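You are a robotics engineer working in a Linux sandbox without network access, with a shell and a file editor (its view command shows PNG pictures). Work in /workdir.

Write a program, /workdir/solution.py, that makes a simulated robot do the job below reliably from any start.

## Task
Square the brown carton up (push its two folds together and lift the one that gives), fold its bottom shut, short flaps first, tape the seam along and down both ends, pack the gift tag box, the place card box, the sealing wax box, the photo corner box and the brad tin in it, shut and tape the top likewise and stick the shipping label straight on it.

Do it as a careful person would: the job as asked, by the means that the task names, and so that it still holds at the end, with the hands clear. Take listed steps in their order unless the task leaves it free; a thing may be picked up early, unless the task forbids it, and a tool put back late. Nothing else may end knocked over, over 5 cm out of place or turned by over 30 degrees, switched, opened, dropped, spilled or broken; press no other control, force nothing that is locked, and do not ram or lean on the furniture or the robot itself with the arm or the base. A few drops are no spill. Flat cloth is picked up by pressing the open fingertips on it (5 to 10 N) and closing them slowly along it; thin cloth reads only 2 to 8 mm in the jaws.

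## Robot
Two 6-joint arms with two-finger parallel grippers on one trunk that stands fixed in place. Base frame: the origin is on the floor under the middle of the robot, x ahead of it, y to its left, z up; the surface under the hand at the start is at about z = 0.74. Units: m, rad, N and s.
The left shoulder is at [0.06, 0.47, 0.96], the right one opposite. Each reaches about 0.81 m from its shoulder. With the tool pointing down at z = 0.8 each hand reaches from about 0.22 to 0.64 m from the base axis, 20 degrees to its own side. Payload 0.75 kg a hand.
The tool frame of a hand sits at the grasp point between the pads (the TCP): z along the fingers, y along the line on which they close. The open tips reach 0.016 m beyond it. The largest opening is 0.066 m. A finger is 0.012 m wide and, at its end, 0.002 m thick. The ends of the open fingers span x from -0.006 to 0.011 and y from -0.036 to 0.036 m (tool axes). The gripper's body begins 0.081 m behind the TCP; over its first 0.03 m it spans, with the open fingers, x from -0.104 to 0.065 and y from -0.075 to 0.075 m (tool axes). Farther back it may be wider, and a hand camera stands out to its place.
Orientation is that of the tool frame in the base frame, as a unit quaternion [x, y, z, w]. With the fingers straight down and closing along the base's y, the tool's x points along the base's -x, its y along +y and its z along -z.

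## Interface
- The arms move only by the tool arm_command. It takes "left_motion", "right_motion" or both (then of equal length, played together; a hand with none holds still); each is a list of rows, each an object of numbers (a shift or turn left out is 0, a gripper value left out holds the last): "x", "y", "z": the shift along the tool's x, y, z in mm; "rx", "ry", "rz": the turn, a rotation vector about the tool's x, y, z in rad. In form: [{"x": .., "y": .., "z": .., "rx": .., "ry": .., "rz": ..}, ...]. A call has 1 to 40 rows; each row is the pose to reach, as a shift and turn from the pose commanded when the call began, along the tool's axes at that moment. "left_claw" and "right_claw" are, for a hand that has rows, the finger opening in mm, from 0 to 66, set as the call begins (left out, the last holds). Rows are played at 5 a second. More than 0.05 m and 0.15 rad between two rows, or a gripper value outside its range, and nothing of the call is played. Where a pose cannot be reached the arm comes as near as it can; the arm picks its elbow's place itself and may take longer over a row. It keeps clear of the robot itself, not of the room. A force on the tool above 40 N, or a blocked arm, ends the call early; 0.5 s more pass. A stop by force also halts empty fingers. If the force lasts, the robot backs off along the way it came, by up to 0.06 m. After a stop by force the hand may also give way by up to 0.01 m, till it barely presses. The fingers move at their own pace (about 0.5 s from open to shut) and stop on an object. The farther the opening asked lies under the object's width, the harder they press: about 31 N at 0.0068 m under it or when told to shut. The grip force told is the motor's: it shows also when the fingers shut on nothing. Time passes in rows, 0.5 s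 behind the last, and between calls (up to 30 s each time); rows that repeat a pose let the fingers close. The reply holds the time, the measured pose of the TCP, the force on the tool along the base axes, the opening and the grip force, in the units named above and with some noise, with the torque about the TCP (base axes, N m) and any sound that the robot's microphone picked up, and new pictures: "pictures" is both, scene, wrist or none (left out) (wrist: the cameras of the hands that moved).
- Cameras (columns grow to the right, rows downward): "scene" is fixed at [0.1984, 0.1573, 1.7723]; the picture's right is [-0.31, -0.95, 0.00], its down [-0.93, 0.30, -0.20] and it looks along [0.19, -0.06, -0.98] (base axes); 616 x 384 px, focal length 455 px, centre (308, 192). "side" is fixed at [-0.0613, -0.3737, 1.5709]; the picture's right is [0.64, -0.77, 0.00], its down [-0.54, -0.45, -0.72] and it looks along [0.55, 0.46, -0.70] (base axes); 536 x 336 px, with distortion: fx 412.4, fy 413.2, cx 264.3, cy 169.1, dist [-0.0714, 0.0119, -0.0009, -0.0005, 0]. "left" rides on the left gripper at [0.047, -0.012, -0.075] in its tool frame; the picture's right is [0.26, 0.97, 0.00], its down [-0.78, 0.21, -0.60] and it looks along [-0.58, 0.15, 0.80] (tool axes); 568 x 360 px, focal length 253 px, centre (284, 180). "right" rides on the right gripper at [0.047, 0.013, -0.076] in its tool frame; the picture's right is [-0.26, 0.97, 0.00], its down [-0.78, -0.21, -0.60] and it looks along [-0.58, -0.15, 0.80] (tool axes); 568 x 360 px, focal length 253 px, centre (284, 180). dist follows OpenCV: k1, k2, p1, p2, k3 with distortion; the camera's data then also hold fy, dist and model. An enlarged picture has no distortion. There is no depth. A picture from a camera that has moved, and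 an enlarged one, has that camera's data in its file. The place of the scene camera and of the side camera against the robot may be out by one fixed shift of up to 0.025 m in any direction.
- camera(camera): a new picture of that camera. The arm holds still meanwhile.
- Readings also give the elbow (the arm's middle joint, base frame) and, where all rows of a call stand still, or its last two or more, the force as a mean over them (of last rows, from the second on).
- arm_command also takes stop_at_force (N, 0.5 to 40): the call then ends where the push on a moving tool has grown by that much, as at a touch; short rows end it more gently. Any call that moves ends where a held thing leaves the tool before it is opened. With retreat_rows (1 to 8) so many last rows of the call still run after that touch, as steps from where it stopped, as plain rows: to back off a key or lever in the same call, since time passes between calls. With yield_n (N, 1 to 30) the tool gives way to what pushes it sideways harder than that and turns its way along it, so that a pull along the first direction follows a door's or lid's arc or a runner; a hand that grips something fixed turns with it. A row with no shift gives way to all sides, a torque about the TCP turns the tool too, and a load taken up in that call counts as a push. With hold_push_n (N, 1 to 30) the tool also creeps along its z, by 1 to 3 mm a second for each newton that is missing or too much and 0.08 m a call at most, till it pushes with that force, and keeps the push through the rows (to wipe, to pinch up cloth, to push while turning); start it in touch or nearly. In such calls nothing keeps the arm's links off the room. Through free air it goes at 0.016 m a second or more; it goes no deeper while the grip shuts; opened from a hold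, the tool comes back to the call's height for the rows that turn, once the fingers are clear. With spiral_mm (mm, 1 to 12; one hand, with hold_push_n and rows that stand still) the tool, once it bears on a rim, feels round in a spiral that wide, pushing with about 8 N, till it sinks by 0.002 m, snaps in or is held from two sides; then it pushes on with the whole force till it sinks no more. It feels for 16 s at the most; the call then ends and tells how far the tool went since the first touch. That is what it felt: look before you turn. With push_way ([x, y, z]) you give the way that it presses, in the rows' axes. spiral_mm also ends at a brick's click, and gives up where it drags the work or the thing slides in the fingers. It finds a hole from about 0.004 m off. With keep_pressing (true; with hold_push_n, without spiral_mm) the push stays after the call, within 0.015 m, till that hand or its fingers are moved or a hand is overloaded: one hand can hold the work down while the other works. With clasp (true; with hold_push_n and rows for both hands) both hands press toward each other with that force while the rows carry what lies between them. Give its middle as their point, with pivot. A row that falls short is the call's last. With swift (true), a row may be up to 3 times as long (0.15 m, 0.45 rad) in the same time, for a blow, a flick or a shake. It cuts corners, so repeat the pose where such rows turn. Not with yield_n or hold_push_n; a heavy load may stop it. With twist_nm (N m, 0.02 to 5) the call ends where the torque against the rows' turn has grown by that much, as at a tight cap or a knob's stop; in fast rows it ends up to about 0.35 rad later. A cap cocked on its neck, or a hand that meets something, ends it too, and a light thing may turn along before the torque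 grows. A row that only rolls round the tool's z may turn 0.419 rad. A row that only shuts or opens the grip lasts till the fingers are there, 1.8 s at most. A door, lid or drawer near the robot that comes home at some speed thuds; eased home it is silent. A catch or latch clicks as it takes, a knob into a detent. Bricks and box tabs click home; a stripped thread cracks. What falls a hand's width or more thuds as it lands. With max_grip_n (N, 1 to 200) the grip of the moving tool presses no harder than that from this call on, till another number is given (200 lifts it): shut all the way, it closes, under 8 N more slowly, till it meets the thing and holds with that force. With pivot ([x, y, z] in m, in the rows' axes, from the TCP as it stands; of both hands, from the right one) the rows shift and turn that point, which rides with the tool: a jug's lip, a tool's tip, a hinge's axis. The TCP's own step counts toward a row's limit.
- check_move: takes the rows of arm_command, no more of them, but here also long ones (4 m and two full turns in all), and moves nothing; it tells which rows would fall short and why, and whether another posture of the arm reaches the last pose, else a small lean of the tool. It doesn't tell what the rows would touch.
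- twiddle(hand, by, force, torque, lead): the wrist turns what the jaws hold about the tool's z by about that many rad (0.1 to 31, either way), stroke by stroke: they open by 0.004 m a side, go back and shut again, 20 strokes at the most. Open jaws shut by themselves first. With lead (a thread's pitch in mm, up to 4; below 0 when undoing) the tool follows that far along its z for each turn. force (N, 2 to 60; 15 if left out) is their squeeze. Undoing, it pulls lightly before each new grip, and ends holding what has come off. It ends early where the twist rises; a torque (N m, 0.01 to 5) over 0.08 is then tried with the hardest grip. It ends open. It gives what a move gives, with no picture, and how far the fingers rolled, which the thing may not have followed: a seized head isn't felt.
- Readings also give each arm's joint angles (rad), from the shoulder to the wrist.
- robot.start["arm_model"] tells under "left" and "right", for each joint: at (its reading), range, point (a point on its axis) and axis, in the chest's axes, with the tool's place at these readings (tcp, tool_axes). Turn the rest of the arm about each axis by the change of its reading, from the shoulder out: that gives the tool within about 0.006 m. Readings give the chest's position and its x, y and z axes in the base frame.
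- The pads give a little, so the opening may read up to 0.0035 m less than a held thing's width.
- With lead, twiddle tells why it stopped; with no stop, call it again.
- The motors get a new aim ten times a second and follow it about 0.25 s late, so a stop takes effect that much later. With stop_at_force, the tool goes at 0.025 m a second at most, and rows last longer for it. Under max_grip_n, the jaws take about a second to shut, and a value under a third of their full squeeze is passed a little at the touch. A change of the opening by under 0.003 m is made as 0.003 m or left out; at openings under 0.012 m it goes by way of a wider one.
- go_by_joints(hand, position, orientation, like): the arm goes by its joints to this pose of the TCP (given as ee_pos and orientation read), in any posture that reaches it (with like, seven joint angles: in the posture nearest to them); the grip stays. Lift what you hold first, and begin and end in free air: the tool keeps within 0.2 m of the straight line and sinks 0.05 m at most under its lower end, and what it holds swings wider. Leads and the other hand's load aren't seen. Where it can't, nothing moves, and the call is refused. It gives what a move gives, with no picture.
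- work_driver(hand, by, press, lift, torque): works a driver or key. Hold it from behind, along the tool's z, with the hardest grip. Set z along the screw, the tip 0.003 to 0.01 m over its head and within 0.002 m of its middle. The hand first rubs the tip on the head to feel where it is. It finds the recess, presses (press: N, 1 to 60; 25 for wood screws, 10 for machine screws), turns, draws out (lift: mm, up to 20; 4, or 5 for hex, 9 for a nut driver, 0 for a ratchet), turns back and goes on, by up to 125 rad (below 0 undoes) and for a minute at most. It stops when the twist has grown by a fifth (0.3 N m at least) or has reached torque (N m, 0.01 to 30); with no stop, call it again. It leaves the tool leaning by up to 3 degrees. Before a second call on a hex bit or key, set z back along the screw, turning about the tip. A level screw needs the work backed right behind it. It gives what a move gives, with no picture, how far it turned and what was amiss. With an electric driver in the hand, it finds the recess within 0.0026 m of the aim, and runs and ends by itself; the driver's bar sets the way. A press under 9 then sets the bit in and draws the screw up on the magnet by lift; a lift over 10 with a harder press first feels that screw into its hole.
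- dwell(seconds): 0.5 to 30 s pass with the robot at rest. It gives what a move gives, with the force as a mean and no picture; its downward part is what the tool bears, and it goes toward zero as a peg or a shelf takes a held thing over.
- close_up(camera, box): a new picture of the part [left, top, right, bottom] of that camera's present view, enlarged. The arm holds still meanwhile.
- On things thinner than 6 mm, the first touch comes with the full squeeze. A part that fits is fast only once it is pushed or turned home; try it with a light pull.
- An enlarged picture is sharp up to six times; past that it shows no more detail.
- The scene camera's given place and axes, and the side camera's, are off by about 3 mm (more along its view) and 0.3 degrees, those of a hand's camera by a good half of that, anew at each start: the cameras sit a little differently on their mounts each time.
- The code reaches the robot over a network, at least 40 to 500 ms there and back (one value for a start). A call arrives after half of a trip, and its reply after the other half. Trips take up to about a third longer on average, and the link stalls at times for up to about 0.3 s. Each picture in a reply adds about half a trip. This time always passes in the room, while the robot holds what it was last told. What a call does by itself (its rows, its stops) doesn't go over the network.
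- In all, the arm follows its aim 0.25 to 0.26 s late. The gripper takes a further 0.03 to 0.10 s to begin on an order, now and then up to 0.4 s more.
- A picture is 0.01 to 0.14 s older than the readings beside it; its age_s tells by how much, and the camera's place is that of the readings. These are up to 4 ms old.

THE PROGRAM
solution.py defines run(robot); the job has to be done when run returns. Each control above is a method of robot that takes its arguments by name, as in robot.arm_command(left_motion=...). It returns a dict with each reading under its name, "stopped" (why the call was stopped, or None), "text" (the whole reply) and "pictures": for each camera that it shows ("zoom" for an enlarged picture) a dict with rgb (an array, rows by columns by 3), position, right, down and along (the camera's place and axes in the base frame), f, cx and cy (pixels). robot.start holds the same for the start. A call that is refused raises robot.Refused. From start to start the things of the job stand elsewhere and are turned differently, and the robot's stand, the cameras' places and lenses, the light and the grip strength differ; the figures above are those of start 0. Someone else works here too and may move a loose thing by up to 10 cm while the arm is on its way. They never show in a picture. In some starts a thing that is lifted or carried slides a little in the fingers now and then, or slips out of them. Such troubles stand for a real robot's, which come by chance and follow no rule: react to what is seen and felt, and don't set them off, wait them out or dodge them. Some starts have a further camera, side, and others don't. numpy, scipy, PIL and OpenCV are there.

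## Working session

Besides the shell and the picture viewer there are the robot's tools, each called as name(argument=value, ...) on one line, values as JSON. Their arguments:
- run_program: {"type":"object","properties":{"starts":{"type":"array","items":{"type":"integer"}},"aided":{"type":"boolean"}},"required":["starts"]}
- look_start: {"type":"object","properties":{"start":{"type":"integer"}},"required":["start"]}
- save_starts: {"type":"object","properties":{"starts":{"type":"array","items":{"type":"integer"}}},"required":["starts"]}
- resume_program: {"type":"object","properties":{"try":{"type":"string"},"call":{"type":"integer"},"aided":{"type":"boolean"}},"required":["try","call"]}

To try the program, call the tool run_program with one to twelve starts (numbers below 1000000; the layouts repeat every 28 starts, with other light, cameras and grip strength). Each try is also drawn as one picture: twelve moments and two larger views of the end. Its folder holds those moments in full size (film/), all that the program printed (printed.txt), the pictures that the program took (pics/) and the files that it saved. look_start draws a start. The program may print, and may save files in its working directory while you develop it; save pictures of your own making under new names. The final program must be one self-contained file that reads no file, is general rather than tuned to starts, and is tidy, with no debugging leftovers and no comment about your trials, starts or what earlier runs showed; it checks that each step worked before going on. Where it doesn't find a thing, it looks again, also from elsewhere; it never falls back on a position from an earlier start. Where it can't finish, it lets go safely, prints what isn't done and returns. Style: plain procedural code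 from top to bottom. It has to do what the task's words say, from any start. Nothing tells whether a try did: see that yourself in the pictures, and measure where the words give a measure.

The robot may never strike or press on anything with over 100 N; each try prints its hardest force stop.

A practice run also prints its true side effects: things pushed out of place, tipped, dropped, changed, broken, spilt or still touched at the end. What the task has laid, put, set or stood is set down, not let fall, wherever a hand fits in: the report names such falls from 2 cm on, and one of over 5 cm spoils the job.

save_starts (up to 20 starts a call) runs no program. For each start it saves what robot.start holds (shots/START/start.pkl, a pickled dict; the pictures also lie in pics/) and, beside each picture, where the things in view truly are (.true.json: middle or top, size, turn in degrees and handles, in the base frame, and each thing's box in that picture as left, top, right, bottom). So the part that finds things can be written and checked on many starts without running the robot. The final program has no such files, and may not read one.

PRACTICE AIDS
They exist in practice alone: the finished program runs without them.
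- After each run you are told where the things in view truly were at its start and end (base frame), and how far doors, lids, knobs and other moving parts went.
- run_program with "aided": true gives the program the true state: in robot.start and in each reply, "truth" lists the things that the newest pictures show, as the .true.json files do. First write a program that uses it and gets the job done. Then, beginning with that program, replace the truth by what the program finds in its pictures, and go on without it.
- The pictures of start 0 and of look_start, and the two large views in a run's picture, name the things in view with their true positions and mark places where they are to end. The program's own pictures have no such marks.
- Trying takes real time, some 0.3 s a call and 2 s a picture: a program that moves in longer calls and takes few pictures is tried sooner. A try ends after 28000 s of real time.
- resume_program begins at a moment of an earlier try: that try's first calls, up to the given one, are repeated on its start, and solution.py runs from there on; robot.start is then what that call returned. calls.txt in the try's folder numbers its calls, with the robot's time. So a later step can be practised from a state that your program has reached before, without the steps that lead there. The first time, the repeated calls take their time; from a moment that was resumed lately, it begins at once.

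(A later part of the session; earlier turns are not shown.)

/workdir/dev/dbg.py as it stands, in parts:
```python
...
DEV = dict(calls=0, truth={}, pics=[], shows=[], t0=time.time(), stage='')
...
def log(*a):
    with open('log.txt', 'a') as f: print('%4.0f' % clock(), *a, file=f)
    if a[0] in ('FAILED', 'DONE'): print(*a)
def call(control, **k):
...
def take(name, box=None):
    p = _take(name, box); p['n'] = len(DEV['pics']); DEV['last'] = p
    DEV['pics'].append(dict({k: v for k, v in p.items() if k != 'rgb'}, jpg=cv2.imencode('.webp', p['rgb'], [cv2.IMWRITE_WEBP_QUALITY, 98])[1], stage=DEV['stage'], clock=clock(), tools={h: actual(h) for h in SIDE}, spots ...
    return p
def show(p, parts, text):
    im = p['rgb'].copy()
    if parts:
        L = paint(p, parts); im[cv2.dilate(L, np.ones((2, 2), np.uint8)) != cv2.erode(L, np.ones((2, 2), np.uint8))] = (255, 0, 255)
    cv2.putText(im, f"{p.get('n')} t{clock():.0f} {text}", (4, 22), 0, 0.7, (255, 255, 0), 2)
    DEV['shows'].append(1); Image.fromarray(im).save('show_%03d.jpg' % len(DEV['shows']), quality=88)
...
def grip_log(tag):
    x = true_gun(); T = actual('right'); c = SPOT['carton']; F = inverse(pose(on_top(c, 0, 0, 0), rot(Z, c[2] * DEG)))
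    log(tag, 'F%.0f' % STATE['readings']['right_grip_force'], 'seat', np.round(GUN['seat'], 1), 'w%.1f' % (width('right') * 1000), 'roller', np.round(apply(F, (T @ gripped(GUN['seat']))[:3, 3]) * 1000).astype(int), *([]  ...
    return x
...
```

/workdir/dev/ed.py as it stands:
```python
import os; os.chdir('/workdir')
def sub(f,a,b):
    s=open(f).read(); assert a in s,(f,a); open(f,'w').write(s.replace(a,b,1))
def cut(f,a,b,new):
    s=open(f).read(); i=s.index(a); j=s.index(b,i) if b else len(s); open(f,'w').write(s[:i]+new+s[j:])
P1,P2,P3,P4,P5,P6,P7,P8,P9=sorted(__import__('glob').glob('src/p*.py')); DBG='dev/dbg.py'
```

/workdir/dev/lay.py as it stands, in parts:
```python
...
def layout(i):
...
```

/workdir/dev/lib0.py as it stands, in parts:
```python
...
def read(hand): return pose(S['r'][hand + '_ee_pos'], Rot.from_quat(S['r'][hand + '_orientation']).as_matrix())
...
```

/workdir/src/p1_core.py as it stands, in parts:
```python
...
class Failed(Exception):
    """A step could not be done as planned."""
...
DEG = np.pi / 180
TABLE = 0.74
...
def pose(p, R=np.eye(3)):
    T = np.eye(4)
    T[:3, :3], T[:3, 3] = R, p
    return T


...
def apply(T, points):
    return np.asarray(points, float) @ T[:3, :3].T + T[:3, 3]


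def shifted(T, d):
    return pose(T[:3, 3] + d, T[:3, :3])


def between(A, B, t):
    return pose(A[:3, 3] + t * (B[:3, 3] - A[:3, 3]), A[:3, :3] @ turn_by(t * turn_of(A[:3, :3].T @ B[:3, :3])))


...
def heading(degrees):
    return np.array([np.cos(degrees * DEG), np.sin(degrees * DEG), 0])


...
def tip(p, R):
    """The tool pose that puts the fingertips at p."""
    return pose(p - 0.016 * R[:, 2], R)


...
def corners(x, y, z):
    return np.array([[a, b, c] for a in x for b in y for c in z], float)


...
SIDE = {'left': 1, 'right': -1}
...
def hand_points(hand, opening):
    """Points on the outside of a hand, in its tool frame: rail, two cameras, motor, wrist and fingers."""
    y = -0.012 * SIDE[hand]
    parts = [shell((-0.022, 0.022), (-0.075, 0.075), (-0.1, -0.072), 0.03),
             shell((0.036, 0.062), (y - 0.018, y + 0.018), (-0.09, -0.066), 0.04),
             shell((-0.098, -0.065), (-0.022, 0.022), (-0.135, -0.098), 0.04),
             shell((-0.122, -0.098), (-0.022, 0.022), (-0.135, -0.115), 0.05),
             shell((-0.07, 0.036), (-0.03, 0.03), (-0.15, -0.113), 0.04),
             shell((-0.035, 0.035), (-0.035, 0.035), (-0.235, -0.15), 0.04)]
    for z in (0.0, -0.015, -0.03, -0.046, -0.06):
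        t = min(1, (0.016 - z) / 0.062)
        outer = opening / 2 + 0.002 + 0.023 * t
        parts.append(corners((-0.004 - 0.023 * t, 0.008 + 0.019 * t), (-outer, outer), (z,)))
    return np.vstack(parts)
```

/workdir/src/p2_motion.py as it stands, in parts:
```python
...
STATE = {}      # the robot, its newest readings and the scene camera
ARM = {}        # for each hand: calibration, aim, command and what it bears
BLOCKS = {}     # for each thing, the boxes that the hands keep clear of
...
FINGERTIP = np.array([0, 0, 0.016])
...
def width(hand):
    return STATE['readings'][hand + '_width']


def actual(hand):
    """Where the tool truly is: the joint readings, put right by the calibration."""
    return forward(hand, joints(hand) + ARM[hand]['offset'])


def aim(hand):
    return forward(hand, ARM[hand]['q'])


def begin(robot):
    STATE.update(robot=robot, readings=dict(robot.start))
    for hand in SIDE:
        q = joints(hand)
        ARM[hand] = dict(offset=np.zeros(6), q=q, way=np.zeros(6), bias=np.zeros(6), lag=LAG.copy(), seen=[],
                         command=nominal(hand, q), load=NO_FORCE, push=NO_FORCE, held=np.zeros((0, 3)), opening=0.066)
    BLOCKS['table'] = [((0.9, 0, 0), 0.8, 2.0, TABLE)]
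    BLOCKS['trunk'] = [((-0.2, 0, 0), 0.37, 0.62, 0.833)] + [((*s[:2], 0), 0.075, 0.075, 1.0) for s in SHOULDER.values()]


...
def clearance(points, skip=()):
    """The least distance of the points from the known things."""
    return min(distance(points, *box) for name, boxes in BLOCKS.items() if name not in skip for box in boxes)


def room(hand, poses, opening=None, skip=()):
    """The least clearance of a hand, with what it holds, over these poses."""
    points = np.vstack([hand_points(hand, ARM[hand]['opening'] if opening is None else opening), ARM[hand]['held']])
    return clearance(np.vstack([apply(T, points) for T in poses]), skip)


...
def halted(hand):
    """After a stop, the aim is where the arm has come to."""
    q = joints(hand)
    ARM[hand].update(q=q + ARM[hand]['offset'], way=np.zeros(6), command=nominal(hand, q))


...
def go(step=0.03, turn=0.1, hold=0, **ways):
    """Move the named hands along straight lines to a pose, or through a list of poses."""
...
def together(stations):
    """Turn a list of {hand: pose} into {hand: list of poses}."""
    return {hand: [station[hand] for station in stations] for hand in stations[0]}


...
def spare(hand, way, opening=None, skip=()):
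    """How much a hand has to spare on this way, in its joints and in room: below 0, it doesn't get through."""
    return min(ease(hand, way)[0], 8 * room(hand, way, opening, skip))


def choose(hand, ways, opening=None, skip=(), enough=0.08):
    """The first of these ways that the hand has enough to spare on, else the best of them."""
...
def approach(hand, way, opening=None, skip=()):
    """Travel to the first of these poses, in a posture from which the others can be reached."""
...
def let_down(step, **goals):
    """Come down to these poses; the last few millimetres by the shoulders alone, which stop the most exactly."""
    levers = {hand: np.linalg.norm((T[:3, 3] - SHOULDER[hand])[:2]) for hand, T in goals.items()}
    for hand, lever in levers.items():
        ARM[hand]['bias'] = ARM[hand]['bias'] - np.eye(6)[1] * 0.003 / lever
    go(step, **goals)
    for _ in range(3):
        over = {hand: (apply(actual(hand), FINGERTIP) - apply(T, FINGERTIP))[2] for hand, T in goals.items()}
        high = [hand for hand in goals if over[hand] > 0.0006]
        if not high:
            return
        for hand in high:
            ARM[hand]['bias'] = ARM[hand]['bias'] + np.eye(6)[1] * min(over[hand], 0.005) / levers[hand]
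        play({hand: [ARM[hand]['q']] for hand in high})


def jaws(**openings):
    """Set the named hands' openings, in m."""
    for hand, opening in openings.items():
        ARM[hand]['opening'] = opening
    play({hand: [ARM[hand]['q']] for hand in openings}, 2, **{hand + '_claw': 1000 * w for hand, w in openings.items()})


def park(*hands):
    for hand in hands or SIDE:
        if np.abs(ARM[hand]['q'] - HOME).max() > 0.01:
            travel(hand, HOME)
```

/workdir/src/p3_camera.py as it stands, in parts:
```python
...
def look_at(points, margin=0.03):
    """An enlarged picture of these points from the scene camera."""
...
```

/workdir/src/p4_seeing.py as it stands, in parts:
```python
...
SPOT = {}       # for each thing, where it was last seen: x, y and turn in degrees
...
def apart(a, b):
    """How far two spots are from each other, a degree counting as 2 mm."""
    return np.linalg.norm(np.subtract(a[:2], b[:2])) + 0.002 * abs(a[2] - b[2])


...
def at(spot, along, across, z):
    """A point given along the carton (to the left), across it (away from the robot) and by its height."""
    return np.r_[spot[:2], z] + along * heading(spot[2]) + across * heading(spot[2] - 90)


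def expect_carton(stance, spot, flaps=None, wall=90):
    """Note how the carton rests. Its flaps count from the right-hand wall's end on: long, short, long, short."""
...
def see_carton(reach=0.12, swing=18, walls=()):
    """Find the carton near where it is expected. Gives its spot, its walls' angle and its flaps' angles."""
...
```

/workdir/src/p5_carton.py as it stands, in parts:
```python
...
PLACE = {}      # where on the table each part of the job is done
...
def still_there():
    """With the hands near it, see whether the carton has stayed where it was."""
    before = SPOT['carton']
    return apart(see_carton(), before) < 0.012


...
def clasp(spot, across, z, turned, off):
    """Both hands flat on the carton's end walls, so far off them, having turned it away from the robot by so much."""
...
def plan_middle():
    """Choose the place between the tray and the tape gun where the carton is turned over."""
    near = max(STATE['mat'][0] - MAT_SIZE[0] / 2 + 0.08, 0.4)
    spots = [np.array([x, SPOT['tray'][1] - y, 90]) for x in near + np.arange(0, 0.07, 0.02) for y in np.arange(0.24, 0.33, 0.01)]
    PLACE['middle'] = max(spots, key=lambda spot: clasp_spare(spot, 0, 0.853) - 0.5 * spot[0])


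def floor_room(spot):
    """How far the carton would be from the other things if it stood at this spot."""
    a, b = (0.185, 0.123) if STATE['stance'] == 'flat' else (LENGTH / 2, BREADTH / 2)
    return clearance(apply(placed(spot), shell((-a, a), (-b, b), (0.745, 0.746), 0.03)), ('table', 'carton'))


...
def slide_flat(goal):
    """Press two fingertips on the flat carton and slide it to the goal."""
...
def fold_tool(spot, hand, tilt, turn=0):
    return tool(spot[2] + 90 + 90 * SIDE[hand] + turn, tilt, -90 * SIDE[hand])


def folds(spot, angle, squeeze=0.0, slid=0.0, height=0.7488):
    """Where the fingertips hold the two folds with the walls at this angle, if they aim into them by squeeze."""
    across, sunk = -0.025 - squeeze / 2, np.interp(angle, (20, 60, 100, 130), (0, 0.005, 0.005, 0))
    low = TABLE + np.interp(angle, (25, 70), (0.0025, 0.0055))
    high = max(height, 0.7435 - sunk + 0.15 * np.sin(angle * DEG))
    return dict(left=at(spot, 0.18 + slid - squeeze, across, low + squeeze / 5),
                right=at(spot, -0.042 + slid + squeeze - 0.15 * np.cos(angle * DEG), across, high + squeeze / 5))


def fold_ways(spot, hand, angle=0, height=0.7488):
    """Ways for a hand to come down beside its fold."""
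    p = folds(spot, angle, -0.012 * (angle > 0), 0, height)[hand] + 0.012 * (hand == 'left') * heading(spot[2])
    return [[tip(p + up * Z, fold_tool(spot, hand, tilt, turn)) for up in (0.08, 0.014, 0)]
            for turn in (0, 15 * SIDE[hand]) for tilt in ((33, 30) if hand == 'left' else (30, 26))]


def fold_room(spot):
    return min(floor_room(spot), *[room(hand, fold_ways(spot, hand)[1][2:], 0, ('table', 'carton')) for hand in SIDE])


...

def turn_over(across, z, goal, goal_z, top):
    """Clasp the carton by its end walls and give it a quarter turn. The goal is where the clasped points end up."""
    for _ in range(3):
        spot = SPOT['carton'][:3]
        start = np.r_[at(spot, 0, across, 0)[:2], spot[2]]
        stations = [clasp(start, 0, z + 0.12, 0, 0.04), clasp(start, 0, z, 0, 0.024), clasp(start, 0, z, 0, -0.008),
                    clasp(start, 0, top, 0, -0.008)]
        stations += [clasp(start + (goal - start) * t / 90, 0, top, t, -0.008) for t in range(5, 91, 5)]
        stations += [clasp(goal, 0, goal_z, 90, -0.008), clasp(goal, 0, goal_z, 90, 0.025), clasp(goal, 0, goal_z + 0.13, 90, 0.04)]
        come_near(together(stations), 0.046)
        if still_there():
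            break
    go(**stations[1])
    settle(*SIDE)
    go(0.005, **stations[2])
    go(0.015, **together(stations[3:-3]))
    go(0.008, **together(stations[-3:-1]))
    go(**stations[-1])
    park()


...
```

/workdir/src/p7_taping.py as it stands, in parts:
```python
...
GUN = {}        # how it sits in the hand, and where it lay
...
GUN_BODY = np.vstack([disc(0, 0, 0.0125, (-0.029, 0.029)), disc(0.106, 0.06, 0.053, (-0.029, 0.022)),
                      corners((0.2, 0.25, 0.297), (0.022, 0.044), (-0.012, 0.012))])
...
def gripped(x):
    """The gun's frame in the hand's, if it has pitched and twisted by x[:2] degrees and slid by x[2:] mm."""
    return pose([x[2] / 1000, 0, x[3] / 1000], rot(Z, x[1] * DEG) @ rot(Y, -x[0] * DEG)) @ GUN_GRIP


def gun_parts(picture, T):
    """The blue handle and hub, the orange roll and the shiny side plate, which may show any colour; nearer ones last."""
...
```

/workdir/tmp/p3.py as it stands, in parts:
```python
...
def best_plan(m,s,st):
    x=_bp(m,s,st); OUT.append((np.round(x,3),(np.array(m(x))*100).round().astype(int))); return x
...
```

```bash
cd /workdir; ls runs/110_start1 runs/110_start1/film; cat runs/110_start1/printed.txt | head -30; grep -n "" runs/110_start1/calls.txt | sed -n 268,300p | cut -c1-220
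```

```text
runs/110_start1:
calls.txt
film
film.png
log.txt
marks
moves.txt
pics
pics.pkl
printed.txt
show_001.jpg
show_002.jpg
show_003.jpg
show_004.jpg
show_005.jpg
show_006.jpg
show_007.jpg
show_008.jpg
show_009.jpg
show_010.jpg
show_011.jpg
show_012.jpg
show_013.jpg
show_014.jpg
show_015.jpg
show_016.jpg
show_017.jpg
show_018.jpg
show_019.jpg
show_020.jpg
show_021.jpg
show_022.jpg
show_023.jpg
show_024.jpg
show_025.jpg
show_026.jpg
show_027.jpg
show_028.jpg
show_029.jpg
show_030.jpg
show_031.jpg
show_032.jpg
show_033.jpg
show_034.jpg
show_035.jpg
show_036.jpg
show_037.jpg
show_038.jpg
show_039.jpg
show_040.jpg
show_041.jpg
show_042.jpg
show_043.jpg
show_044.jpg
show_045.jpg
show_046.jpg
show_047.jpg
show_048.jpg
show_049.jpg
show_050.jpg
show_051.jpg
show_052.jpg
show_053.jpg
show_054.jpg
show_055.jpg
show_056.jpg
show_057.jpg
show_058.jpg
show_059.jpg
show_060.jpg
show_061.jpg
show_062.jpg
solution.py

runs/110_start1/film:
00_0s.png
01_31s.png
02_58s.png
03_93s.png
04_127s.png
05_187s.png
06_233s.png
07_332s.png
08_412s.png
09_571s.png
10_668s.png
11_762s.png
FAILED lay_strip2 lay_strip stopped in row 4 (right hand): the force on the tool passed its limit at 45 N (t ['lay_strip:1738', 'put_gun_back:1654', 'play:2016', 'play:391', 'carry_on:404']
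FAILED lay_strip2 lay_strip stopped in row 3 (right hand): the arm was blocked; the commanded pose is now th ['lay_strip:1737', 'run_tape:1705', 'roll:1681', 'go:433', 'play:2016', 'play:391', 'carry_on:404']
Traceback (most recent call last):
  File "solution.py", line 2066, in run
    if not attempt(step): break
           ~~~~~~~^^^^^^
  File "solution.py", line 2050, in attempt
    try: step()
         ~~~~^^
  File "solution.py", line 1737, in lay_strip
    run_tape()
    ~~~~~~~~^^
  File "solution.py", line 1693, in run_tape
    travel('right', taping_path(spot)[0])
                    ~~~~~~~~~~~~~~~~~^^^
TypeError: 'NoneType' object is not subscriptable
268:268 512.7 s arm_command
269:269 518.1 s arm_command
270:270 518.4 s camera
271:271 518.9 s close_up
272:272 521.1 s arm_command
273:273 525.5 s arm_command
274:274 529.5 s arm_command
275:275 529.8 s camera
276:276 530.2 s close_up
277:277 533.0 s go_by_joints
278:278 535.4 s go_by_joints
279:279 536.7 s arm_command
280:280 538.9 s go_by_joints
281:281 541.0 s go_by_joints
282:282 544.9 s go_by_joints
283:283 546.9 s go_by_joints
284:284 549.1 s go_by_joints
285:285 550.7 s go_by_joints
286:286 552.3 s arm_command
287:287 553.3 s go_by_joints
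288:288 554.7 s arm_command
289:289 555.7 s arm_command
290:290 556.8 s go_by_joints
291:291 558.2 s arm_command
292:292 563.6 s go_by_joints
293:293 565.5 s go_by_joints
294:294 567.2 s go_by_joints
295:295 569.2 s go_by_joints
296:296 571.4 s go_by_joints
297:297 573.0 s go_by_joints
298:298 574.8 s arm_command
299:299 581.6 s arm_command
300:300 583.0 s arm_command
```

```bash
cd /workdir; awk '$1>525 && $1<600' runs/110_start1/moves.txt | cut -c1-150; ./lg 110_start2 "MARK square_up" 180 | grep -v "^ *[0-9]* carton" | head -80
```

```text
 525.5 273 r [ 388   -2 1111] err [ 1.  -1.6 -0.3] push [-0. -0. -6.] F [-3. -8.  5.] w21.8
 529.5 274 r [ 482  -78 1157] err [-1.1  0.5  5.9] push [0. 0. 0.] F [-8. -6. -5.] w21.8
 536.7 279 l [317  22 975] err [-1.7 -1.   1.4] push [0. 0. 0.] F [ 1. -0. -6.] w65.9
 554.7 288 l [ 258  701 1013] err [0.6 0.1 2.1] push [0. 0. 0.] F [-1. -1. -5.] w65.9
 555.7 289 l [ 258  701 1033] err [0.3 0.  4.8] push [0. 0. 0.] F [ 0.  2. -5.] w65.9
 558.2 291 r [ 422 -284 1087] err [-3.6 -0.6 15.7] push [0. 0. 0.] F [  2.   1. -11.] w22.3
 574.8 298 r [ 421 -298  948] err [0.5 0.  2.4] push [0. 0. 0.] F [2. 0. 4.] w21.6
 581.6 299 r [ 431 -311  742] err [-3.3 -0.9 -0.1] push [0. 0. 0.] F [-6. -2.  7.] w21.8
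 583.0 300 r [ 431 -311  742] err [-3.2 -1.1 -2.8] push [0. 0. 0.] F [-2. -1. 12.] w49.6
 585.2 301 r [ 431 -311  822] err [-0.1 -0.2 -4.4] push [0. 0. 0.] F [-0.  0. -7.] w49.8
 599.7 310 r [ 535 -313  822] err [-0.6 -0.5 -6.6] push [0. 0. 0.] F [-12.  -4.   1.] w49.8
  69 MARK square_up call 46 real 36
 117 STOP go_by_joints stopped (left hand): the force on the tool passed its limit at 46 N (the re l [389 282 872] F[ 1 -3  1] r [364 -89 857] F[0 2 3]
 117 FAILED square_up square_up stopped (left hand): the force on the tool passed its limit at 46 N (the reading ['square_up:1271', 'park:531', 'travel:365', 'hop:339']
 120 heard: thud
 198 MARK stand_on_top call 112 real 95
 240 MARK fold_shut call 131 real 116
 302 STOP arm_command stopped in row 1 (right hand): the held thing left the tool; the commanded  l [290  89 885] F[ 0 -3  2] r [468 -31 891] F[5 5 1]
 304 STOP go_by_joints stopped (left hand): the held thing left the tool; the commanded pose is no l [289  87 886] F[ 2 -2  2] r [469 -31 891] F[ 1 -1  0]
 308 STOP arm_command stopped in row 1 (left hand): the held thing left the tool; the commanded p l [289  87 885] F[ 1 -2  2] r [470 -32 887] F[1 0 2]
 348 MARK lay_strip call 184 real 174
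 393 REFUSED go_by_joints right it found no way there; nothing moved [ 0.34  0.21  1.41  1.69 -0.48 -1.52] [ 0.35  0.21  0.    1.53  0.35 -0.55 -0.09]
 402 grip 42 F33 seat [-15.8   0.    5.2  37.1] w21.8 roller [-161   11   -3] true [-14.6  -0.1   6.   41.9] [-159    3   -4]
 422 grip 44 F33 seat [-14.1   0.    4.1  38. ] w21.8 roller [-109   -7   37] true [-13.6  -0.2   7.   42.5] [-110  -14   35]
 434 heard: snap
 434 grip 46 F33 seat [-13.8  -0.    3.7  38.2] w21.8 roller [-65   2  57] true [-13.4  -0.4   6.7  42.6] [-66  -4  54]
 469 taped scene 51 1.00
 476 taped right 52 1.00
 479 MARK turn_round call 251 real 252
 551 MARK lay_strip2 call 287 real 281
 594 REFUSED go_by_joints right it found no way there; nothing moved [ 0.34  0.2   1.41  1.7  -0.48 -1.52] [ 0.35  0.25  0.    1.48  0.29 -0.58 -0.03]
 604 grip 63 F33 seat [-10.7   0.   13.3  26.9] w21.8 roller [-151    6   -7] true [-10.    1.   14.4  31.3] [-149   -1   -4]
 623 grip 65 F34 seat [-10.6  -0.   13.2  27.5] w21.8 roller [-110   -2   38] true [-10.4  -1.1  15.6  31.5] [-114   -7   36]
 634 grip 67 F33 seat [-10.3  -0.   13.3  27.8] w21.8 roller [-66  -3  65] true [-9.8 -0.5 15.4 32.7] [-67  -9  64]
 672 taped scene 72 1.00
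 678 taped right 73 1.00
 682 MARK stand_upright call 355 real 352
 786 MARK pack call 401 real 394
 786 gift tag box scene 80 [500 435] -0.5 m0.76
 786 gift tag box scene 81 [500 435] -0.2 m0.77
 835 sealing wax box scene 86 [365 429] 5.8 m0.65
 835 sealing wax box scene 87 [365 430] 5.8 m0.75
 840 sealing wax box left 88 [365 430] 4.8 m0.71
 865 place card box scene 90 [503 345] 5.0 m0.53
 865 place card box scene 91 [503 345] 5.0 m0.54
 871 place card box left 92 [503 345] 5.5 m0.68
 893 photo corner box scene 94 [392 340] -0.2 m0.69
 893 photo corner box scene 95 [392 340] -0.8 m0.75
 898 photo corner box left 96 [392 341] -0.2 m0.69
 920 brad tin scene 98 [315 337] 16.0 m0.75
 920 brad tin scene 99 [316 336] 8.0 m0.74
 950 MARK fold_shut2 call 493 real 466
 971 SHORT left hand out of reach, approached as far as the arm can: row 9 (row 9: the arm can't take that pose from this
 974 SHORT left hand out of reach, approached as far as the arm can: row 1 (row 1: the arm can't take that pose from this
1008 STOP arm_command stopped in row 3 (right hand): the held thing left the tool; the commanded  l [306 114 815] F[ 2 -2  0] r [479  -8 822] F[5 6 1]
1013 STOP arm_command stopped in row 2 (left hand): the held thing left the tool; the commanded p l [307 114 814] F[ 3 -5  0] r [481 -12 817] F[1 1 1]
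1014 STOP go_by_joints stopped (left hand): the held thing left the tool; the commanded pose is no l [308 114 814] F[ 2 -3  1] r [482 -11 817] F[3 2 1]
1018 STOP arm_command stopped in row 1 (right hand): the held thing left the tool; the commanded  l [307 115 813] F[ 0 -2  1] r [481 -12 816] F[0 0 2]
1021 STOP go_by_joints stopped (right hand): the held thing left the tool; the commanded pose is n l [308 115 813] F[ 3 -4  0] r [482 -12 817] F[3 4 1]
1021 STOP go_by_joints stopped (right hand): the held thing left the tool; the commanded pose is n l [308 115 813] F[ 1 -1  1] r [482 -12 816] F[4 3 1]
1061 MARK lay_strip3 call 551 real 522
1113 grip 113 F33 seat [-2.4  0.   2.9  1.9] w21.8 roller [-155    7   -7] true [-1.5  0.7  4.7  6.2] [-153    0   -6]
1133 grip 115 F33 seat [ 0.7 -0.   5.9  1.8] w21.8 roller [-111  -11   36] true [ 1.5 -0.8  7.2  7. ] [-114  -19   35]
1144 grip 117 F33 seat [-0.1  0.   5.7  1.8] w21.8 roller [-66   4  63] true [ 0.5 -0.1  7.4  6.5] [-66  -3  61]
1181 taped scene 122 1.00
1188 taped right 123 1.00
1191 MARK turn_round2 call 617 real 596
1281 MARK lay_strip4 call 657 real 634
1325 REFUSED go_by_joints right it found no way there; nothing moved [ 0.34  0.2   1.42  1.69 -0.48 -1.51] [ 0.37  0.3   0.    1.53  0.46 -0.59 -0.23]
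1334 grip 136 F34 seat [-0.7  0.   1.5  1.8] w21.8 roller [-156    2   -6] true [-0.5  0.2  2.8  5.4] [-155   -2   -5]
1351 grip 138 F33 seat [-0.5 -0.   1.9  2.4] w21.8 roller [-110   -1   33] true [-0.1 -0.1  3.3  6.5] [-110   -6   32]
1362 heard: snap
1362 grip 140 F33 seat [-0.7  0.   0.8  2.2] w21.8 roller [-68   3  57] true [-0.9  0.1  1.9  6.7] [-67  -1  56]
1399 taped scene 145 1.00
1405 taped right 146 1.00
1408 MARK stick_label call 722 real 711
1522 MARK end call 793 real 767
1522 DONE
```

```bash
cd /workdir; cat sh; cat tmp/v.py; cat > tmp/extra.py <<'EOF'
def experiment():
    GUN['seat']=np.array([3.2,0,4.7,0.7]); BLOCKS.pop('tape gun',None)
    halted('right'); halted('left')
    T=actual('right'); log('hand', np.round(apply(T,FINGERTIP)*1000), 'z', T[:3,2], 'x', T[:3,0], width('right'))
    p=take('right'); show(p, gun_parts(p, T@gripped(GUN['seat'])), 'wrist')
    p=look_at(apply(T @ gripped(GUN['seat']), GUN_BODY), 0.1); show(p, gun_parts(p, T@gripped(GUN['seat'])), 'scene'); grip_log('now')
    log({k:v for k,v in DEV['truth'].get('blue tape gun',{}).items()})
    try:
        s=call('camera',camera='side')['pictures']['side']; show(dict(rgb=np.asarray(s['rgb'])),None,'side')
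    except Exception as e: log('no side')
EOF
./mk 110_start1 lay_strip2
```

```text
#!/usr/bin/env python3
"./sh run [first [last [cols [width]]]] : montage of show_*.jpg -> tmp/a.png"
import sys, glob, numpy as np, cv2
a = sys.argv[1:]; ims = []
for r in a[0].split(','):
    f = sorted(glob.glob(f'/workdir/runs/{r}*/show_*.jpg')); ims += f[int(a[1]) if len(a) > 1 else 0:(int(a[2]) or None) if len(a) > 2 else None]
cols = int(a[3]) if len(a) > 3 else 4; w = int(a[4]) if len(a) > 4 else 380
ims = [cv2.resize(cv2.imread(f), (w, int(w * .625)), interpolation=cv2.INTER_AREA) for f in ims]; print(len(ims)); ims += [ims[0] * 0] * (-len(ims) % cols)
cv2.imwrite('/workdir/tmp/a.png', np.vstack([np.hstack(ims[k:k + cols]) for k in range(0, len(ims), cols)]))
exec(open('/workdir/dev/off.py').read())
P=restore(sys.argv[1]); ids=[int(a) for a in sys.argv[2].split(',')]
save(tile([P[i]['rgb'] for i in ids],int(sys.argv[3]) if len(sys.argv)>3 else 2,int(sys.argv[4]) if len(sys.argv)>4 else 700))
 450 MARK lay_strip2 call 232 real 246
```

resume_program(try="110_start1", call=285, aided=true)

```text
start 1: the program ran to its end; ended at 552 s after 3 calls; force stops 0; side effects: order tape gun is still touched; picture: runs/111_start1/film.png
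truly, at the start (base frame, m): brown carton middle [0.418, 0.033, 0.742], turned -77.0 degrees; gift tag box middle [0.518, 0.333, 0.759], turned -92.0 degrees; brown carton inside top [0.377, 0.023, 0.818], turned -77.0 degrees; place card box middle [0.52, 0.243, 0.76], turned -86.0 degrees; sealing wax box middle [0.383, 0.33, 0.757], turned -86.0 degrees; photo corner box middle [0.41, 0.241, 0.758], turned -92.0 degrees; brad tin middle [0.33, 0.239, 0.756], turned -89.0 degrees; shipping label middle [0.352, -0.47, 0.815], turned -78.0 degrees; brown carton back bottom flap middle [0.368, -0.133, 0.751], turned to 0.0 degrees (shut 90.0, open 0.0); brown carton front bottom flap middle [0.334, 0.013, 0.742], turned to 0.0 degrees (shut 90.0, open 0.0); brown carton left bottom flap middle [0.33, 0.048, 0.748], turned to 0.0 degrees (shut 90.0, open 0.0); order tray middle [0.434, 0.286, 0.745], turned -89.0 degrees; brown carton back wall middle [0.452, -0.113, 0.751], turned to 178.0 degrees (shut 90.0, open 0.0); brown carton left wall middle [0.41, 0.067, 0.748], turned to 2.0 degrees (shut 90.0, open 0.0); brown carton back top flap middle [0.536, -0.094, 0.751], turned to 0.0 degrees (shut 90.0, open 0.0); brown carton left top flap middle [0.491, 0.086, 0.748], turned to 0.0 degrees (shut 90.0, open 0.0)
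truly, at the end (base frame, m): brown carton middle [0.44, 0.023, 0.864], turned 141.0 degrees; gift tag box middle [0.518, 0.333, 0.759], turned -92.0 degrees; brown carton inside top [0.391, -0.037, 0.906], turned 141.0 degrees; place card box middle [0.52, 0.243, 0.76], turned -86.0 degrees; sealing wax box middle [0.383, 0.33, 0.757], turned -86.0 degrees; photo corner box middle [0.41, 0.241, 0.758], turned -92.0 degrees; brad tin middle [0.33, 0.239, 0.756], turned -89.0 degrees; shipping label middle [0.352, -0.47, 0.815], turned -79.0 degrees; blue tape gun middle [0.457, -0.323, 0.889], turned -73.0 degrees; brown carton left bottom flap middle [0.447, -0.081, 0.899], turned to 103.9 degrees (shut 90.0, open 0.0); brown carton left wall middle [0.475, -0.106, 0.864], turned to 87.4 degrees (shut 90.0, open 0.0); brown carton back bottom flap middle [0.362, -0.062, 0.912], turned to 90.7 degrees (shut 90.0, open 0.0); brown carton back wall middle [0.337, -0.092, 0.864], turned to 92.6 degrees (shut 90.0, open 0.0); label feeder middle [0.377, -0.465, 0.777], turned -79.0 degrees; brown carton front bottom flap middle [0.415, -0.007, 0.912], turned to 90.7 degrees (shut 90.0, open 0.0); brown carton left top flap middle [0.475, -0.106, 0.782], turned to -0.0 degrees (shut 90.0, open 0.0)
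truly, parts that move: brown carton back bottom flap turns from 90 (shut) to 0 (open) degrees: 0 at the start, -1.5 to 90.7 on the way, 90.7 at the end; brown carton front bottom flap turns from 90 (shut) to 0 (open) degrees: 0 at the start, -1.5 to 90.8 on the way, 90.7 at the end; brown carton left bottom flap turns from 90 (shut) to 0 (open) degrees: 0 at the start, 0 to 160.5 on the way, 103.9 at the end; brown carton back wall turns from 90 (shut) to 0 (open) degrees: 178 at the start, 57.5 to 178 on the way, 92.6 at the end; brown carton left wall turns from 90 (shut) to 0 (open) degrees: 2 at the start, 2 to 122.5 on the way, 87.4 at the end; brown carton back top flap turns from 90 (shut) to 0 (open) degrees: 0 at the start, 0 to 2.4 on the way, 1.1 at the end; brown carton left top flap turns from 90 (shut) to 0 (open) degrees: 0 at the start, 0 to 0 on the way, -0 at the end; brown carton front top flap turns from 90 (shut) to 0 (open) degrees: 0 at the start, -0.4 to 1.4 on the way, 1 at the end
```

```bash
cd /workdir; cat runs/111_start1/log.txt | cut -c1-400; ./sh 111_start1 0 0 3 520
```

```text
 450 resumed /workdir/runs/110_start1/marks/00449.5_lay_strip2.pkl 550.7
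 450 hand [ 264. -702. 1012.] z [ 0.125 -0.142 -0.982] x [-0.65   0.736 -0.189] 0.0
 450 now F21 seat [3.2 0.  4.7 0.7] w0.0 roller [-145  534   79] true [ -13.9 -133.7  176.    68.1] [-218  729   84]
 450 {'name': 'blue tape gun', 'centre': [0.458, -0.323, 0.889], 'size': [0.307, 0.125, 0.058], 'yaw': -73.0, 'tilt': 79, 'foot_top_z': [0.728, 1.049], 'handles': [[0.438, -0.315, 0.982]], 'when': 234}
3
```

View /workdir/tmp/a.png

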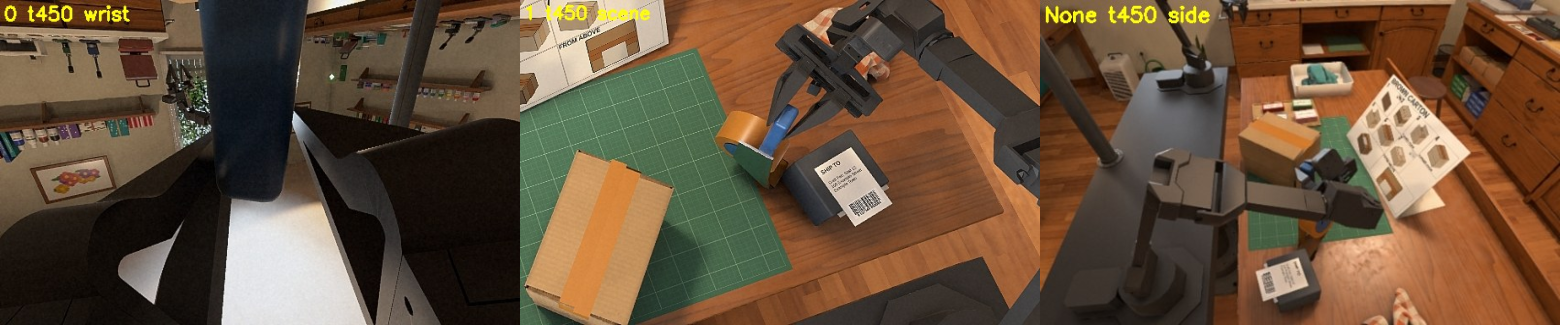

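```bash
cd /workdir; rm -f tmp/extra.py
cat > tmp/q1.py <<'EOF'
exec(open('/workdir/dev/lay.py').read())
_hp=hand_points
def hand_points(hand, opening):
    o=opening/2+0.002
    return np.vstack([_hp(hand,opening), corners((-0.004,0.008),(-o,o),(0.016,)), corners((-0.007,0.0105),(-o-0.003,o+0.003),(0.008,))])
for i in range(0,28):
    layout(i); STATE['stance']='flat'; plan_middle(); x=PLACE['middle'][0]; t0=time.time()
    def margins(spot):
        return [8*floor_room(spot)]+[max(spare(hand, way[2:], 0, ('table','carton')) for way in fold_ways(spot,hand)[1::2]) for hand in SIDE]+[0.25-0.01*abs(spot[2]-90), 0.2-3*abs(spot[0]-x)]
    old=max((np.array([x, y, 90]) for y in SPOT['tray'][1] - np.arange(0.3, 0.37, 0.005)), key=lambda s: min(margins(s)))
    g=best_plan(margins,[(x+dx,SPOT['tray'][1]-y,t) for dx in (-0.03,0,0.03) for y in (0.32,0.34) for t in (82,90,98)],[0.015,0.01,4])
    print(i,'mid',PLACE['middle'][:2],'gun',np.round(SPOT['tape gun'],2),'tray',np.round(SPOT['tray'],2),'| old',np.round(margins(old)[:3],2),'new',np.round(g,3),np.round(margins(g)[:3],2),'%.1f'%(time.time()-t0))
EOF
python3 tmp/q1.py
```

```text
0 mid [0.4   0.052] gun [ 0.49 -0.2  -1.  ] tray [ 0.45  0.37 -4.  ] | old [0.1  0.1  0.13] new [ 0.385  0.044 99.026] [0.18 0.15 0.14] 1.0
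1 mid [0.4   0.046] gun [ 0.49 -0.32 -2.49] tray [0.43 0.29 1.  ] | old [0.12 0.11 0.12] new [ 0.396 -0.07  92.484] [0.14 0.11 0.12] 1.0
2 mid [0.4    0.1408] gun [ 0.44 -0.21 -1.92] tray [0.42 0.38 0.  ] | old [0.24 0.07 0.05] new [ 0.377  0.043 89.666] [0.12 0.11 0.11] 1.0
3 mid [0.4  0.15] gun [ 0.49 -0.2   1.52] tray [0.44 0.39 1.  ] | old [0.11 0.11 0.1 ] new [ 0.382  0.042 99.948] [0.15 0.14 0.13] 1.0
4 mid [0.4   0.105] gun [ 0.47 -0.2  14.01] tray [0.44 0.34 0.  ] | old [0.   0.   0.09] new [ 0.363  0.033 99.701] [0.07 0.08 0.09] 1.0
5 mid [0.4   0.105] gun [ 0.48 -0.26  0.  ] tray [0.44 0.34 0.  ] | old [0.1  0.11 0.11] new [ 0.381 -0.01  98.217] [0.15 0.11 0.13] 1.0
6 mid [ 0.4  -0.04] gun [ 0.52 -0.27 11.79] tray [0.49 0.28 0.  ] | old [0.03 0.03 0.09] new [  0.392  -0.043 101.977] [0.12 0.14 0.11] 1.0
7 mid [0.4   0.046] gun [  0.45  -0.33 -12.71] tray [0.39 0.29 0.  ] | old [0.28 0.08 0.09] new [ 0.405 -0.037 87.144] [0.25 0.09 0.09] 1.0
8 mid [0.4   0.115] gun [ 0.53 -0.16  0.  ] tray [0.48 0.44 0.  ] | old [0.1  0.11 0.11] new [ 0.383  0.114 78.983] [0.28 0.11 0.16] 1.0
9 mid [ 0.42 -0.04] gun [  0.54  -0.33 -14.69] tray [0.49 0.29 1.  ] | old [0.38 0.11 0.13] new [ 0.42  -0.049 90.311] [0.35 0.11 0.15] 1.0
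10 mid [0.43  0.049] gun [ 0.55 -0.19  8.14] tray [0.53 0.38 3.  ] | old [0.06 0.05 0.09] new [  0.424   0.046 102.064] [0.13 0.2  0.12] 1.0
11 mid [0.4   0.066] gun [ 0.42 -0.29 -9.59] tray [0.39 0.32 0.  ] | old [ 0.12 -0.   -0.01] new [ 0.393 -0.016 81.517] [0.25 0.12 0.09] 1.0
12 mid [0.4   0.087] gun [  0.49  -0.29 -10.38] tray [0.43 0.33 0.  ] | old [0.24 0.11 0.12] new [ 0.4   -0.028 94.622] [0.24 0.11 0.15] 1.0
13 mid [0.4   0.025] gun [ 0.51 -0.21  8.33] tray [0.48 0.34 0.  ] | old [0.05 0.07 0.09] new [  0.387   0.017 102.432] [0.13 0.17 0.12] 1.0
14 mid [0.4   0.155] gun [ 0.45 -0.19 -6.  ] tray [0.44 0.4  0.  ] | old [0.12 0.1  0.11] new [ 0.391  0.072 85.323] [0.14 0.08 0.1 ] 1.0
15 mid [0.4   0.148] gun [ 0.45 -0.22  2.  ] tray [ 0.43  0.39 -1.  ] | old [0.31 0.09 0.09] new [ 0.394  0.068 81.394] [0.16 0.08 0.14] 1.0
16 mid [0.4   0.149] gun [ 0.44 -0.19  6.  ] tray [0.43 0.39 2.  ] | old [0.2  0.05 0.03] new [ 0.38   0.059 92.276] [0.14 0.11 0.09] 1.0
17 mid [0.4   0.004] gun [ 0.55 -0.23 15.  ] tray [0.48 0.33 2.  ] | old [0.09 0.09 0.1 ] new [ 0.374 -0.007 89.398] [0.14 0.14 0.16] 1.0
18 mid [0.44  0.091] gun [ 0.47 -0.24  4.51] tray [ 0.43  0.33 -2.  ] | old [ 0.12  0.   -0.04] new [ 0.416  0.016 89.92 ] [0.11 0.07 0.09] 1.0
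19 mid [ 0.43  -0.085] gun [  0.59  -0.38 -12.07] tray [0.54 0.24 0.  ] | old [0.41 0.13 0.14] new [ 0.426 -0.098 96.993] [0.36 0.2  0.15] 1.0
20 mid [0.4   0.036] gun [ 0.52 -0.28 -2.  ] tray [0.48 0.28 0.  ] | old [0.04 0.07 0.1 ] new [  0.414  -0.045 102.506] [0.11 0.11 0.08] 1.0
21 mid [0.4   0.102] gun [ 0.55 -0.15  3.  ] tray [0.47 0.43 3.  ] | old [0.1  0.09 0.09] new [ 0.396  0.092 98.516] [0.16 0.16 0.14] 1.0
22 mid [0.4   0.105] gun [ 0.45 -0.23  0.  ] tray [0.44 0.34 0.  ] | old [0.16 0.08 0.08] new [ 0.372  0.017 92.104] [0.12 0.11 0.12] 1.0
23 mid [0.4   0.105] gun [ 0.5  -0.23  0.52] tray [0.44 0.34 0.  ] | old [0.1  0.1  0.11] new [ 0.39   0.01  99.535] [0.17 0.11 0.14] 1.0
24 mid [0.4   0.023] gun [ 0.52 -0.2  13.8 ] tray [0.48 0.34 0.  ] | old [ 0.03 -0.    0.09] new [ 0.369  0.024 79.038] [0.12 0.08 0.12] 1.0
25 mid [ 0.4   -0.085] gun [ 0.52 -0.33 11.1 ] tray [0.48 0.24 0.  ] | old [0.1  0.09 0.09] new [ 0.378 -0.086 78.593] [0.15 0.11 0.2 ] 1.0
26 mid [0.4  0.15] gun [  0.45  -0.2  -12.  ] tray [ 0.44  0.39 -1.  ] | old [0.13 0.11 0.09] new [ 0.387  0.063 91.846] [0.18 0.11 0.13] 1.0
27 mid [ 0.4   -0.042] gun [ 0.54 -0.3  -2.23] tray [ 0.48  0.29 -3.  ] | old [0.14 0.11 0.11] new [ 0.379 -0.049 90.686] [0.16 0.13 0.15] 1.0
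```

```bash
cd /workdir; cat > tmp/e.py <<'EOF'
exec(open('/workdir/dev/ed.py').read())
sub(P1, """    for z in (0.0, -0.015, -0.03, -0.046, -0.06):""", """    for z in (0.016, 0.004, -0.012, -0.03, -0.046, -0.06):""")
sub(P2, """    points = np.vstack([hand_points(hand, ARM[hand]['opening'] if opening is None else opening), ARM[hand]['held']])
    return clearance(np.vstack([apply(T, points) for T in poses]), skip)
""", """    points = np.vstack([hand_points(hand, ARM[hand]['opening'] if opening is None else opening), ARM[hand]['held']])
    return clearance(np.vstack([apply(T, points) for T in poses]), skip)
""")
sub(P2, "BLOCKS['table'] = [((0.9, 0, 0), 0.8, 2.0, TABLE)]", "BLOCKS['table'] = [((0.9, 0, 0), 0.8, 2.0, TABLE)]")
cut(P5, "def fold_room(spot):", "def turn_over(", '''def squaring_spare(spot):
    """What there is to spare in opening the carton out at this spot, and in clasping it afterward."""
    opened = np.r_[at(spot, 0.06 + drift_for(spot), 0, 0)[:2], spot[2]]
    clasping = [spare(hand, [T], 0.046, ('carton',)) + 0.05 for hand, T in clasp(opened, 0, 0.853, 0, 0.02).items()]
    return [8 * floor_room(spot)] + clasping + [max(spare(hand, way[2:], 0, ('table', 'carton')) for way in fold_ways(spot, hand)[1::2])
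                                                for hand in SIDE]


def drift_for(spot):
    """How far the carton is slid to the right while it opens, so that it ends up in the middle."""
    return np.clip(PLACE['middle'][1] - spot[1] - 0.07, -0.06, 0)


def open_out(height):
    """Push the two folds together, lift the right one, which gives, and take it well over the top, as it springs back."""
    spot, start = SPOT['carton'][:3], SPOT['carton'][3] * (STATE['stance'] == 'lying')
    if start:
        spot = np.r_[at(spot, 0.075 * np.cos(start * DEG) - 0.07, 0, 0)[:2], spot[2]]
    a, drift, level = heading(spot[2]), drift_for(spot) * (start < 60), height + 0.0008
    ways = {hand: choose(hand, fold_ways(spot, hand, start), 0, ('table', 'carton'), 0.04) for hand in SIDE}
    high = choose('right', [[tip(folds(spot, angle, 0, drift)['right'], fold_tool(spot, 'right', 45, turn)) for angle in (90, 140)]
                            for turn in (0, -15, -30)], 0, ('carton',))[0]

    def hands(angles, squeezes):
        stations = []
        for angle, squeeze in np.broadcast(angles, squeezes):
            points = folds(spot, angle, squeeze / 1000, drift * np.interp(angle, (60, 90), (0, 1)), level)
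            lean = between(ways['right'][-1], high, np.interp(angle, (max(start, 30), 130), (0, 1)))
            stations.append(dict(left=tip(points['left'], ways['left'][-1][:3, :3]), right=tip(points['right'], lean[:3, :3])))
        return together(stations)

    def span():
        return np.linalg.norm(fingertip('left') - fingertip('right'))

    def withdraw():
        go(0.006, **hands([0], -8))
        go(0.01, **{hand: [aim(hand) @ pose(-0.03 * Z), shifted(aim(hand) @ pose(-0.03 * Z), 0.06 * Z)] for hand in SIDE})

    approach('left', ways['left'])
    approach('right', ways['right'] + hands([90, 140], 0)['right'])
    jaws(left=0, right=0)
    if not still_there():
        return
    go(0.015, **{hand: way[1] for hand, way in ways.items()})
    let_down(0.005, left=ways['left'][2], right=hands([start], -12 * (start > 0))['right'][0])
    if not start:
        if fingertip('left')[2] > TABLE + 0.006:
            return withdraw()
        go(0.004, left=hands([0], 4)['left'])
        go(0.005, **hands([0], 14))
        for _ in range(2):
            miss = height - fingertip('right')[2]
            if abs(miss) < 0.0016:
                break
            go(0.005, **hands([0], 2))
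            level += np.clip(miss, -0.003, 0.003)
            down = hands([0], 0)['right'][0]
            go(0.005, right=[shifted(down, -0.003 * a), shifted(down, 0.014 * Z - 0.003 * a)])
            let_down(0.005, right=down)
            go(0.005, **hands([0], 14))
        flat = span()
        go(0.01, **hands([4, 6, 8, 10, 12, 15, 18, 21, 25], [15, 16, 17, 18, 18, 15, 12, 10, 8]))
        if not 0.004 < flat - span() < 0.015:
            go(0.01, **hands([15, 8, 3, 0], [10, 10, 10, 6]))
            return withdraw()
    go(0.012, **hands(np.r_[np.arange(start or 29, 94, 3), 95], 4))
    go(0.02, left=[shifted(aim('left'), 0.01 * a + 0.03 * Z), shifted(aim('left'), 0.14 * a + 0.18 * Z)])
    go(0.015, right=hands([*range(100, 141, 5), 140, *range(135, 94, -5)], 2)['right']
       + [shifted(hands([92], 0)['right'][0], 0.05 * Z - 0.02 * a)])
    expect_carton('lying', np.r_[at(spot, 0.06 + drift, 0, 0)[:2], spot[2]], wall=80)


def square_up():
    plan_middle()
    x = PLACE['middle'][0]
    goal = best_plan(lambda spot: squaring_spare(spot) + [0.25 - 0.014 * abs(spot[2] - 90), 0.2 - 3 * abs(spot[0] - x)],
                     [(x + dx, SPOT['tray'][1] - y, turn) for dx in (-0.02, 0.01) for y in (0.32, 0.34) for turn in (84, 90, 96)],
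                     [0.015, 0.01, 4])
    enough = min(0.04, min(squaring_spare(goal)) - 0.03)
    for height in (0.749, 0.749, 0.7503, 0.7477, 0.749, 0.7515, 0.7465):
        for _ in range(5 * (STATE['stance'] == 'flat')):
            if apart(SPOT['carton'], goal) < 0.03 and min(squaring_spare(SPOT['carton'][:3])) > enough:
                break
            slide_flat(goal)
            see_carton()
        open_out(height)
        park()
        if STATE['stance'] == 'flat':
            see_carton()
            continue
        seen = see_carton(walls=(80, 55, 30, 8))
        if seen[3] > 70:
            return
        if seen[3] < 10:
            expect_carton('flat', seen)
            see_carton()
    raise Failed('the carton did not open out')


''')
sub(P5, "def folds(spot, angle, squeeze=0.0, slid=0.0, height=0.7488):", "def folds(spot, angle, squeeze=0.0, slid=0.0, height=0.749):")
sub(P5, "def fold_ways(spot, hand, angle=0, height=0.7488):", "def fold_ways(spot, hand, angle=0):")
sub(P5, "folds(spot, angle, -0.012 * (angle > 0), 0, height)[hand]", "folds(spot, angle, -0.012 * (angle > 0))[hand]")
sub(P2, """def aim(hand):""", """def fingertip(hand):
    return apply(actual(hand), FINGERTIP)


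def aim(hand):""")
sub(P2, "(apply(actual(hand), FINGERTIP) - apply(T, FINGERTIP))[2]", "(fingertip(hand) - apply(T, FINGERTIP))[2]")
EOF
python3 tmp/e.py; grep -n "room(" src/p*.py | cut -c1-170
```

```text
src/p2_motion.py:69:def room(hand, poses, opening=None, skip=()):
src/p2_motion.py:167:        free = room(hand, [forward(hand, q) for q in path], skip=skip)
src/p2_motion.py:169:        if free > min(0.04, room(hand, [aim(hand), forward(hand, goal)], skip=skip) - 0.004):
src/p2_motion.py:266:    return min(ease(hand, way)[0], 8 * room(hand, way, opening, skip))
src/p5_carton.py:50:def floor_room(spot):
src/p5_carton.py:110:    return [8 * floor_room(spot)] + clasping + [max(spare(hand, way[2:], 0, ('table', 'carton')) for way in fold_ways(spot, hand)[1::2])
src/p7_taping.py:46:            8 * room('right', poses, 0.022, skip), 8 * clearance(body, skip + ('table',))]
src/p8_packing.py:29:def make_room(names):
src/p8_packing.py:35:                + [4 * floor_room(spot), 2 * (spot[0] - STATE['mat'][0] + 0.18), 0.25 - 0.005 * abs(spot[2] - 90),
src/p8_packing.py:93:        make_room(left)
```

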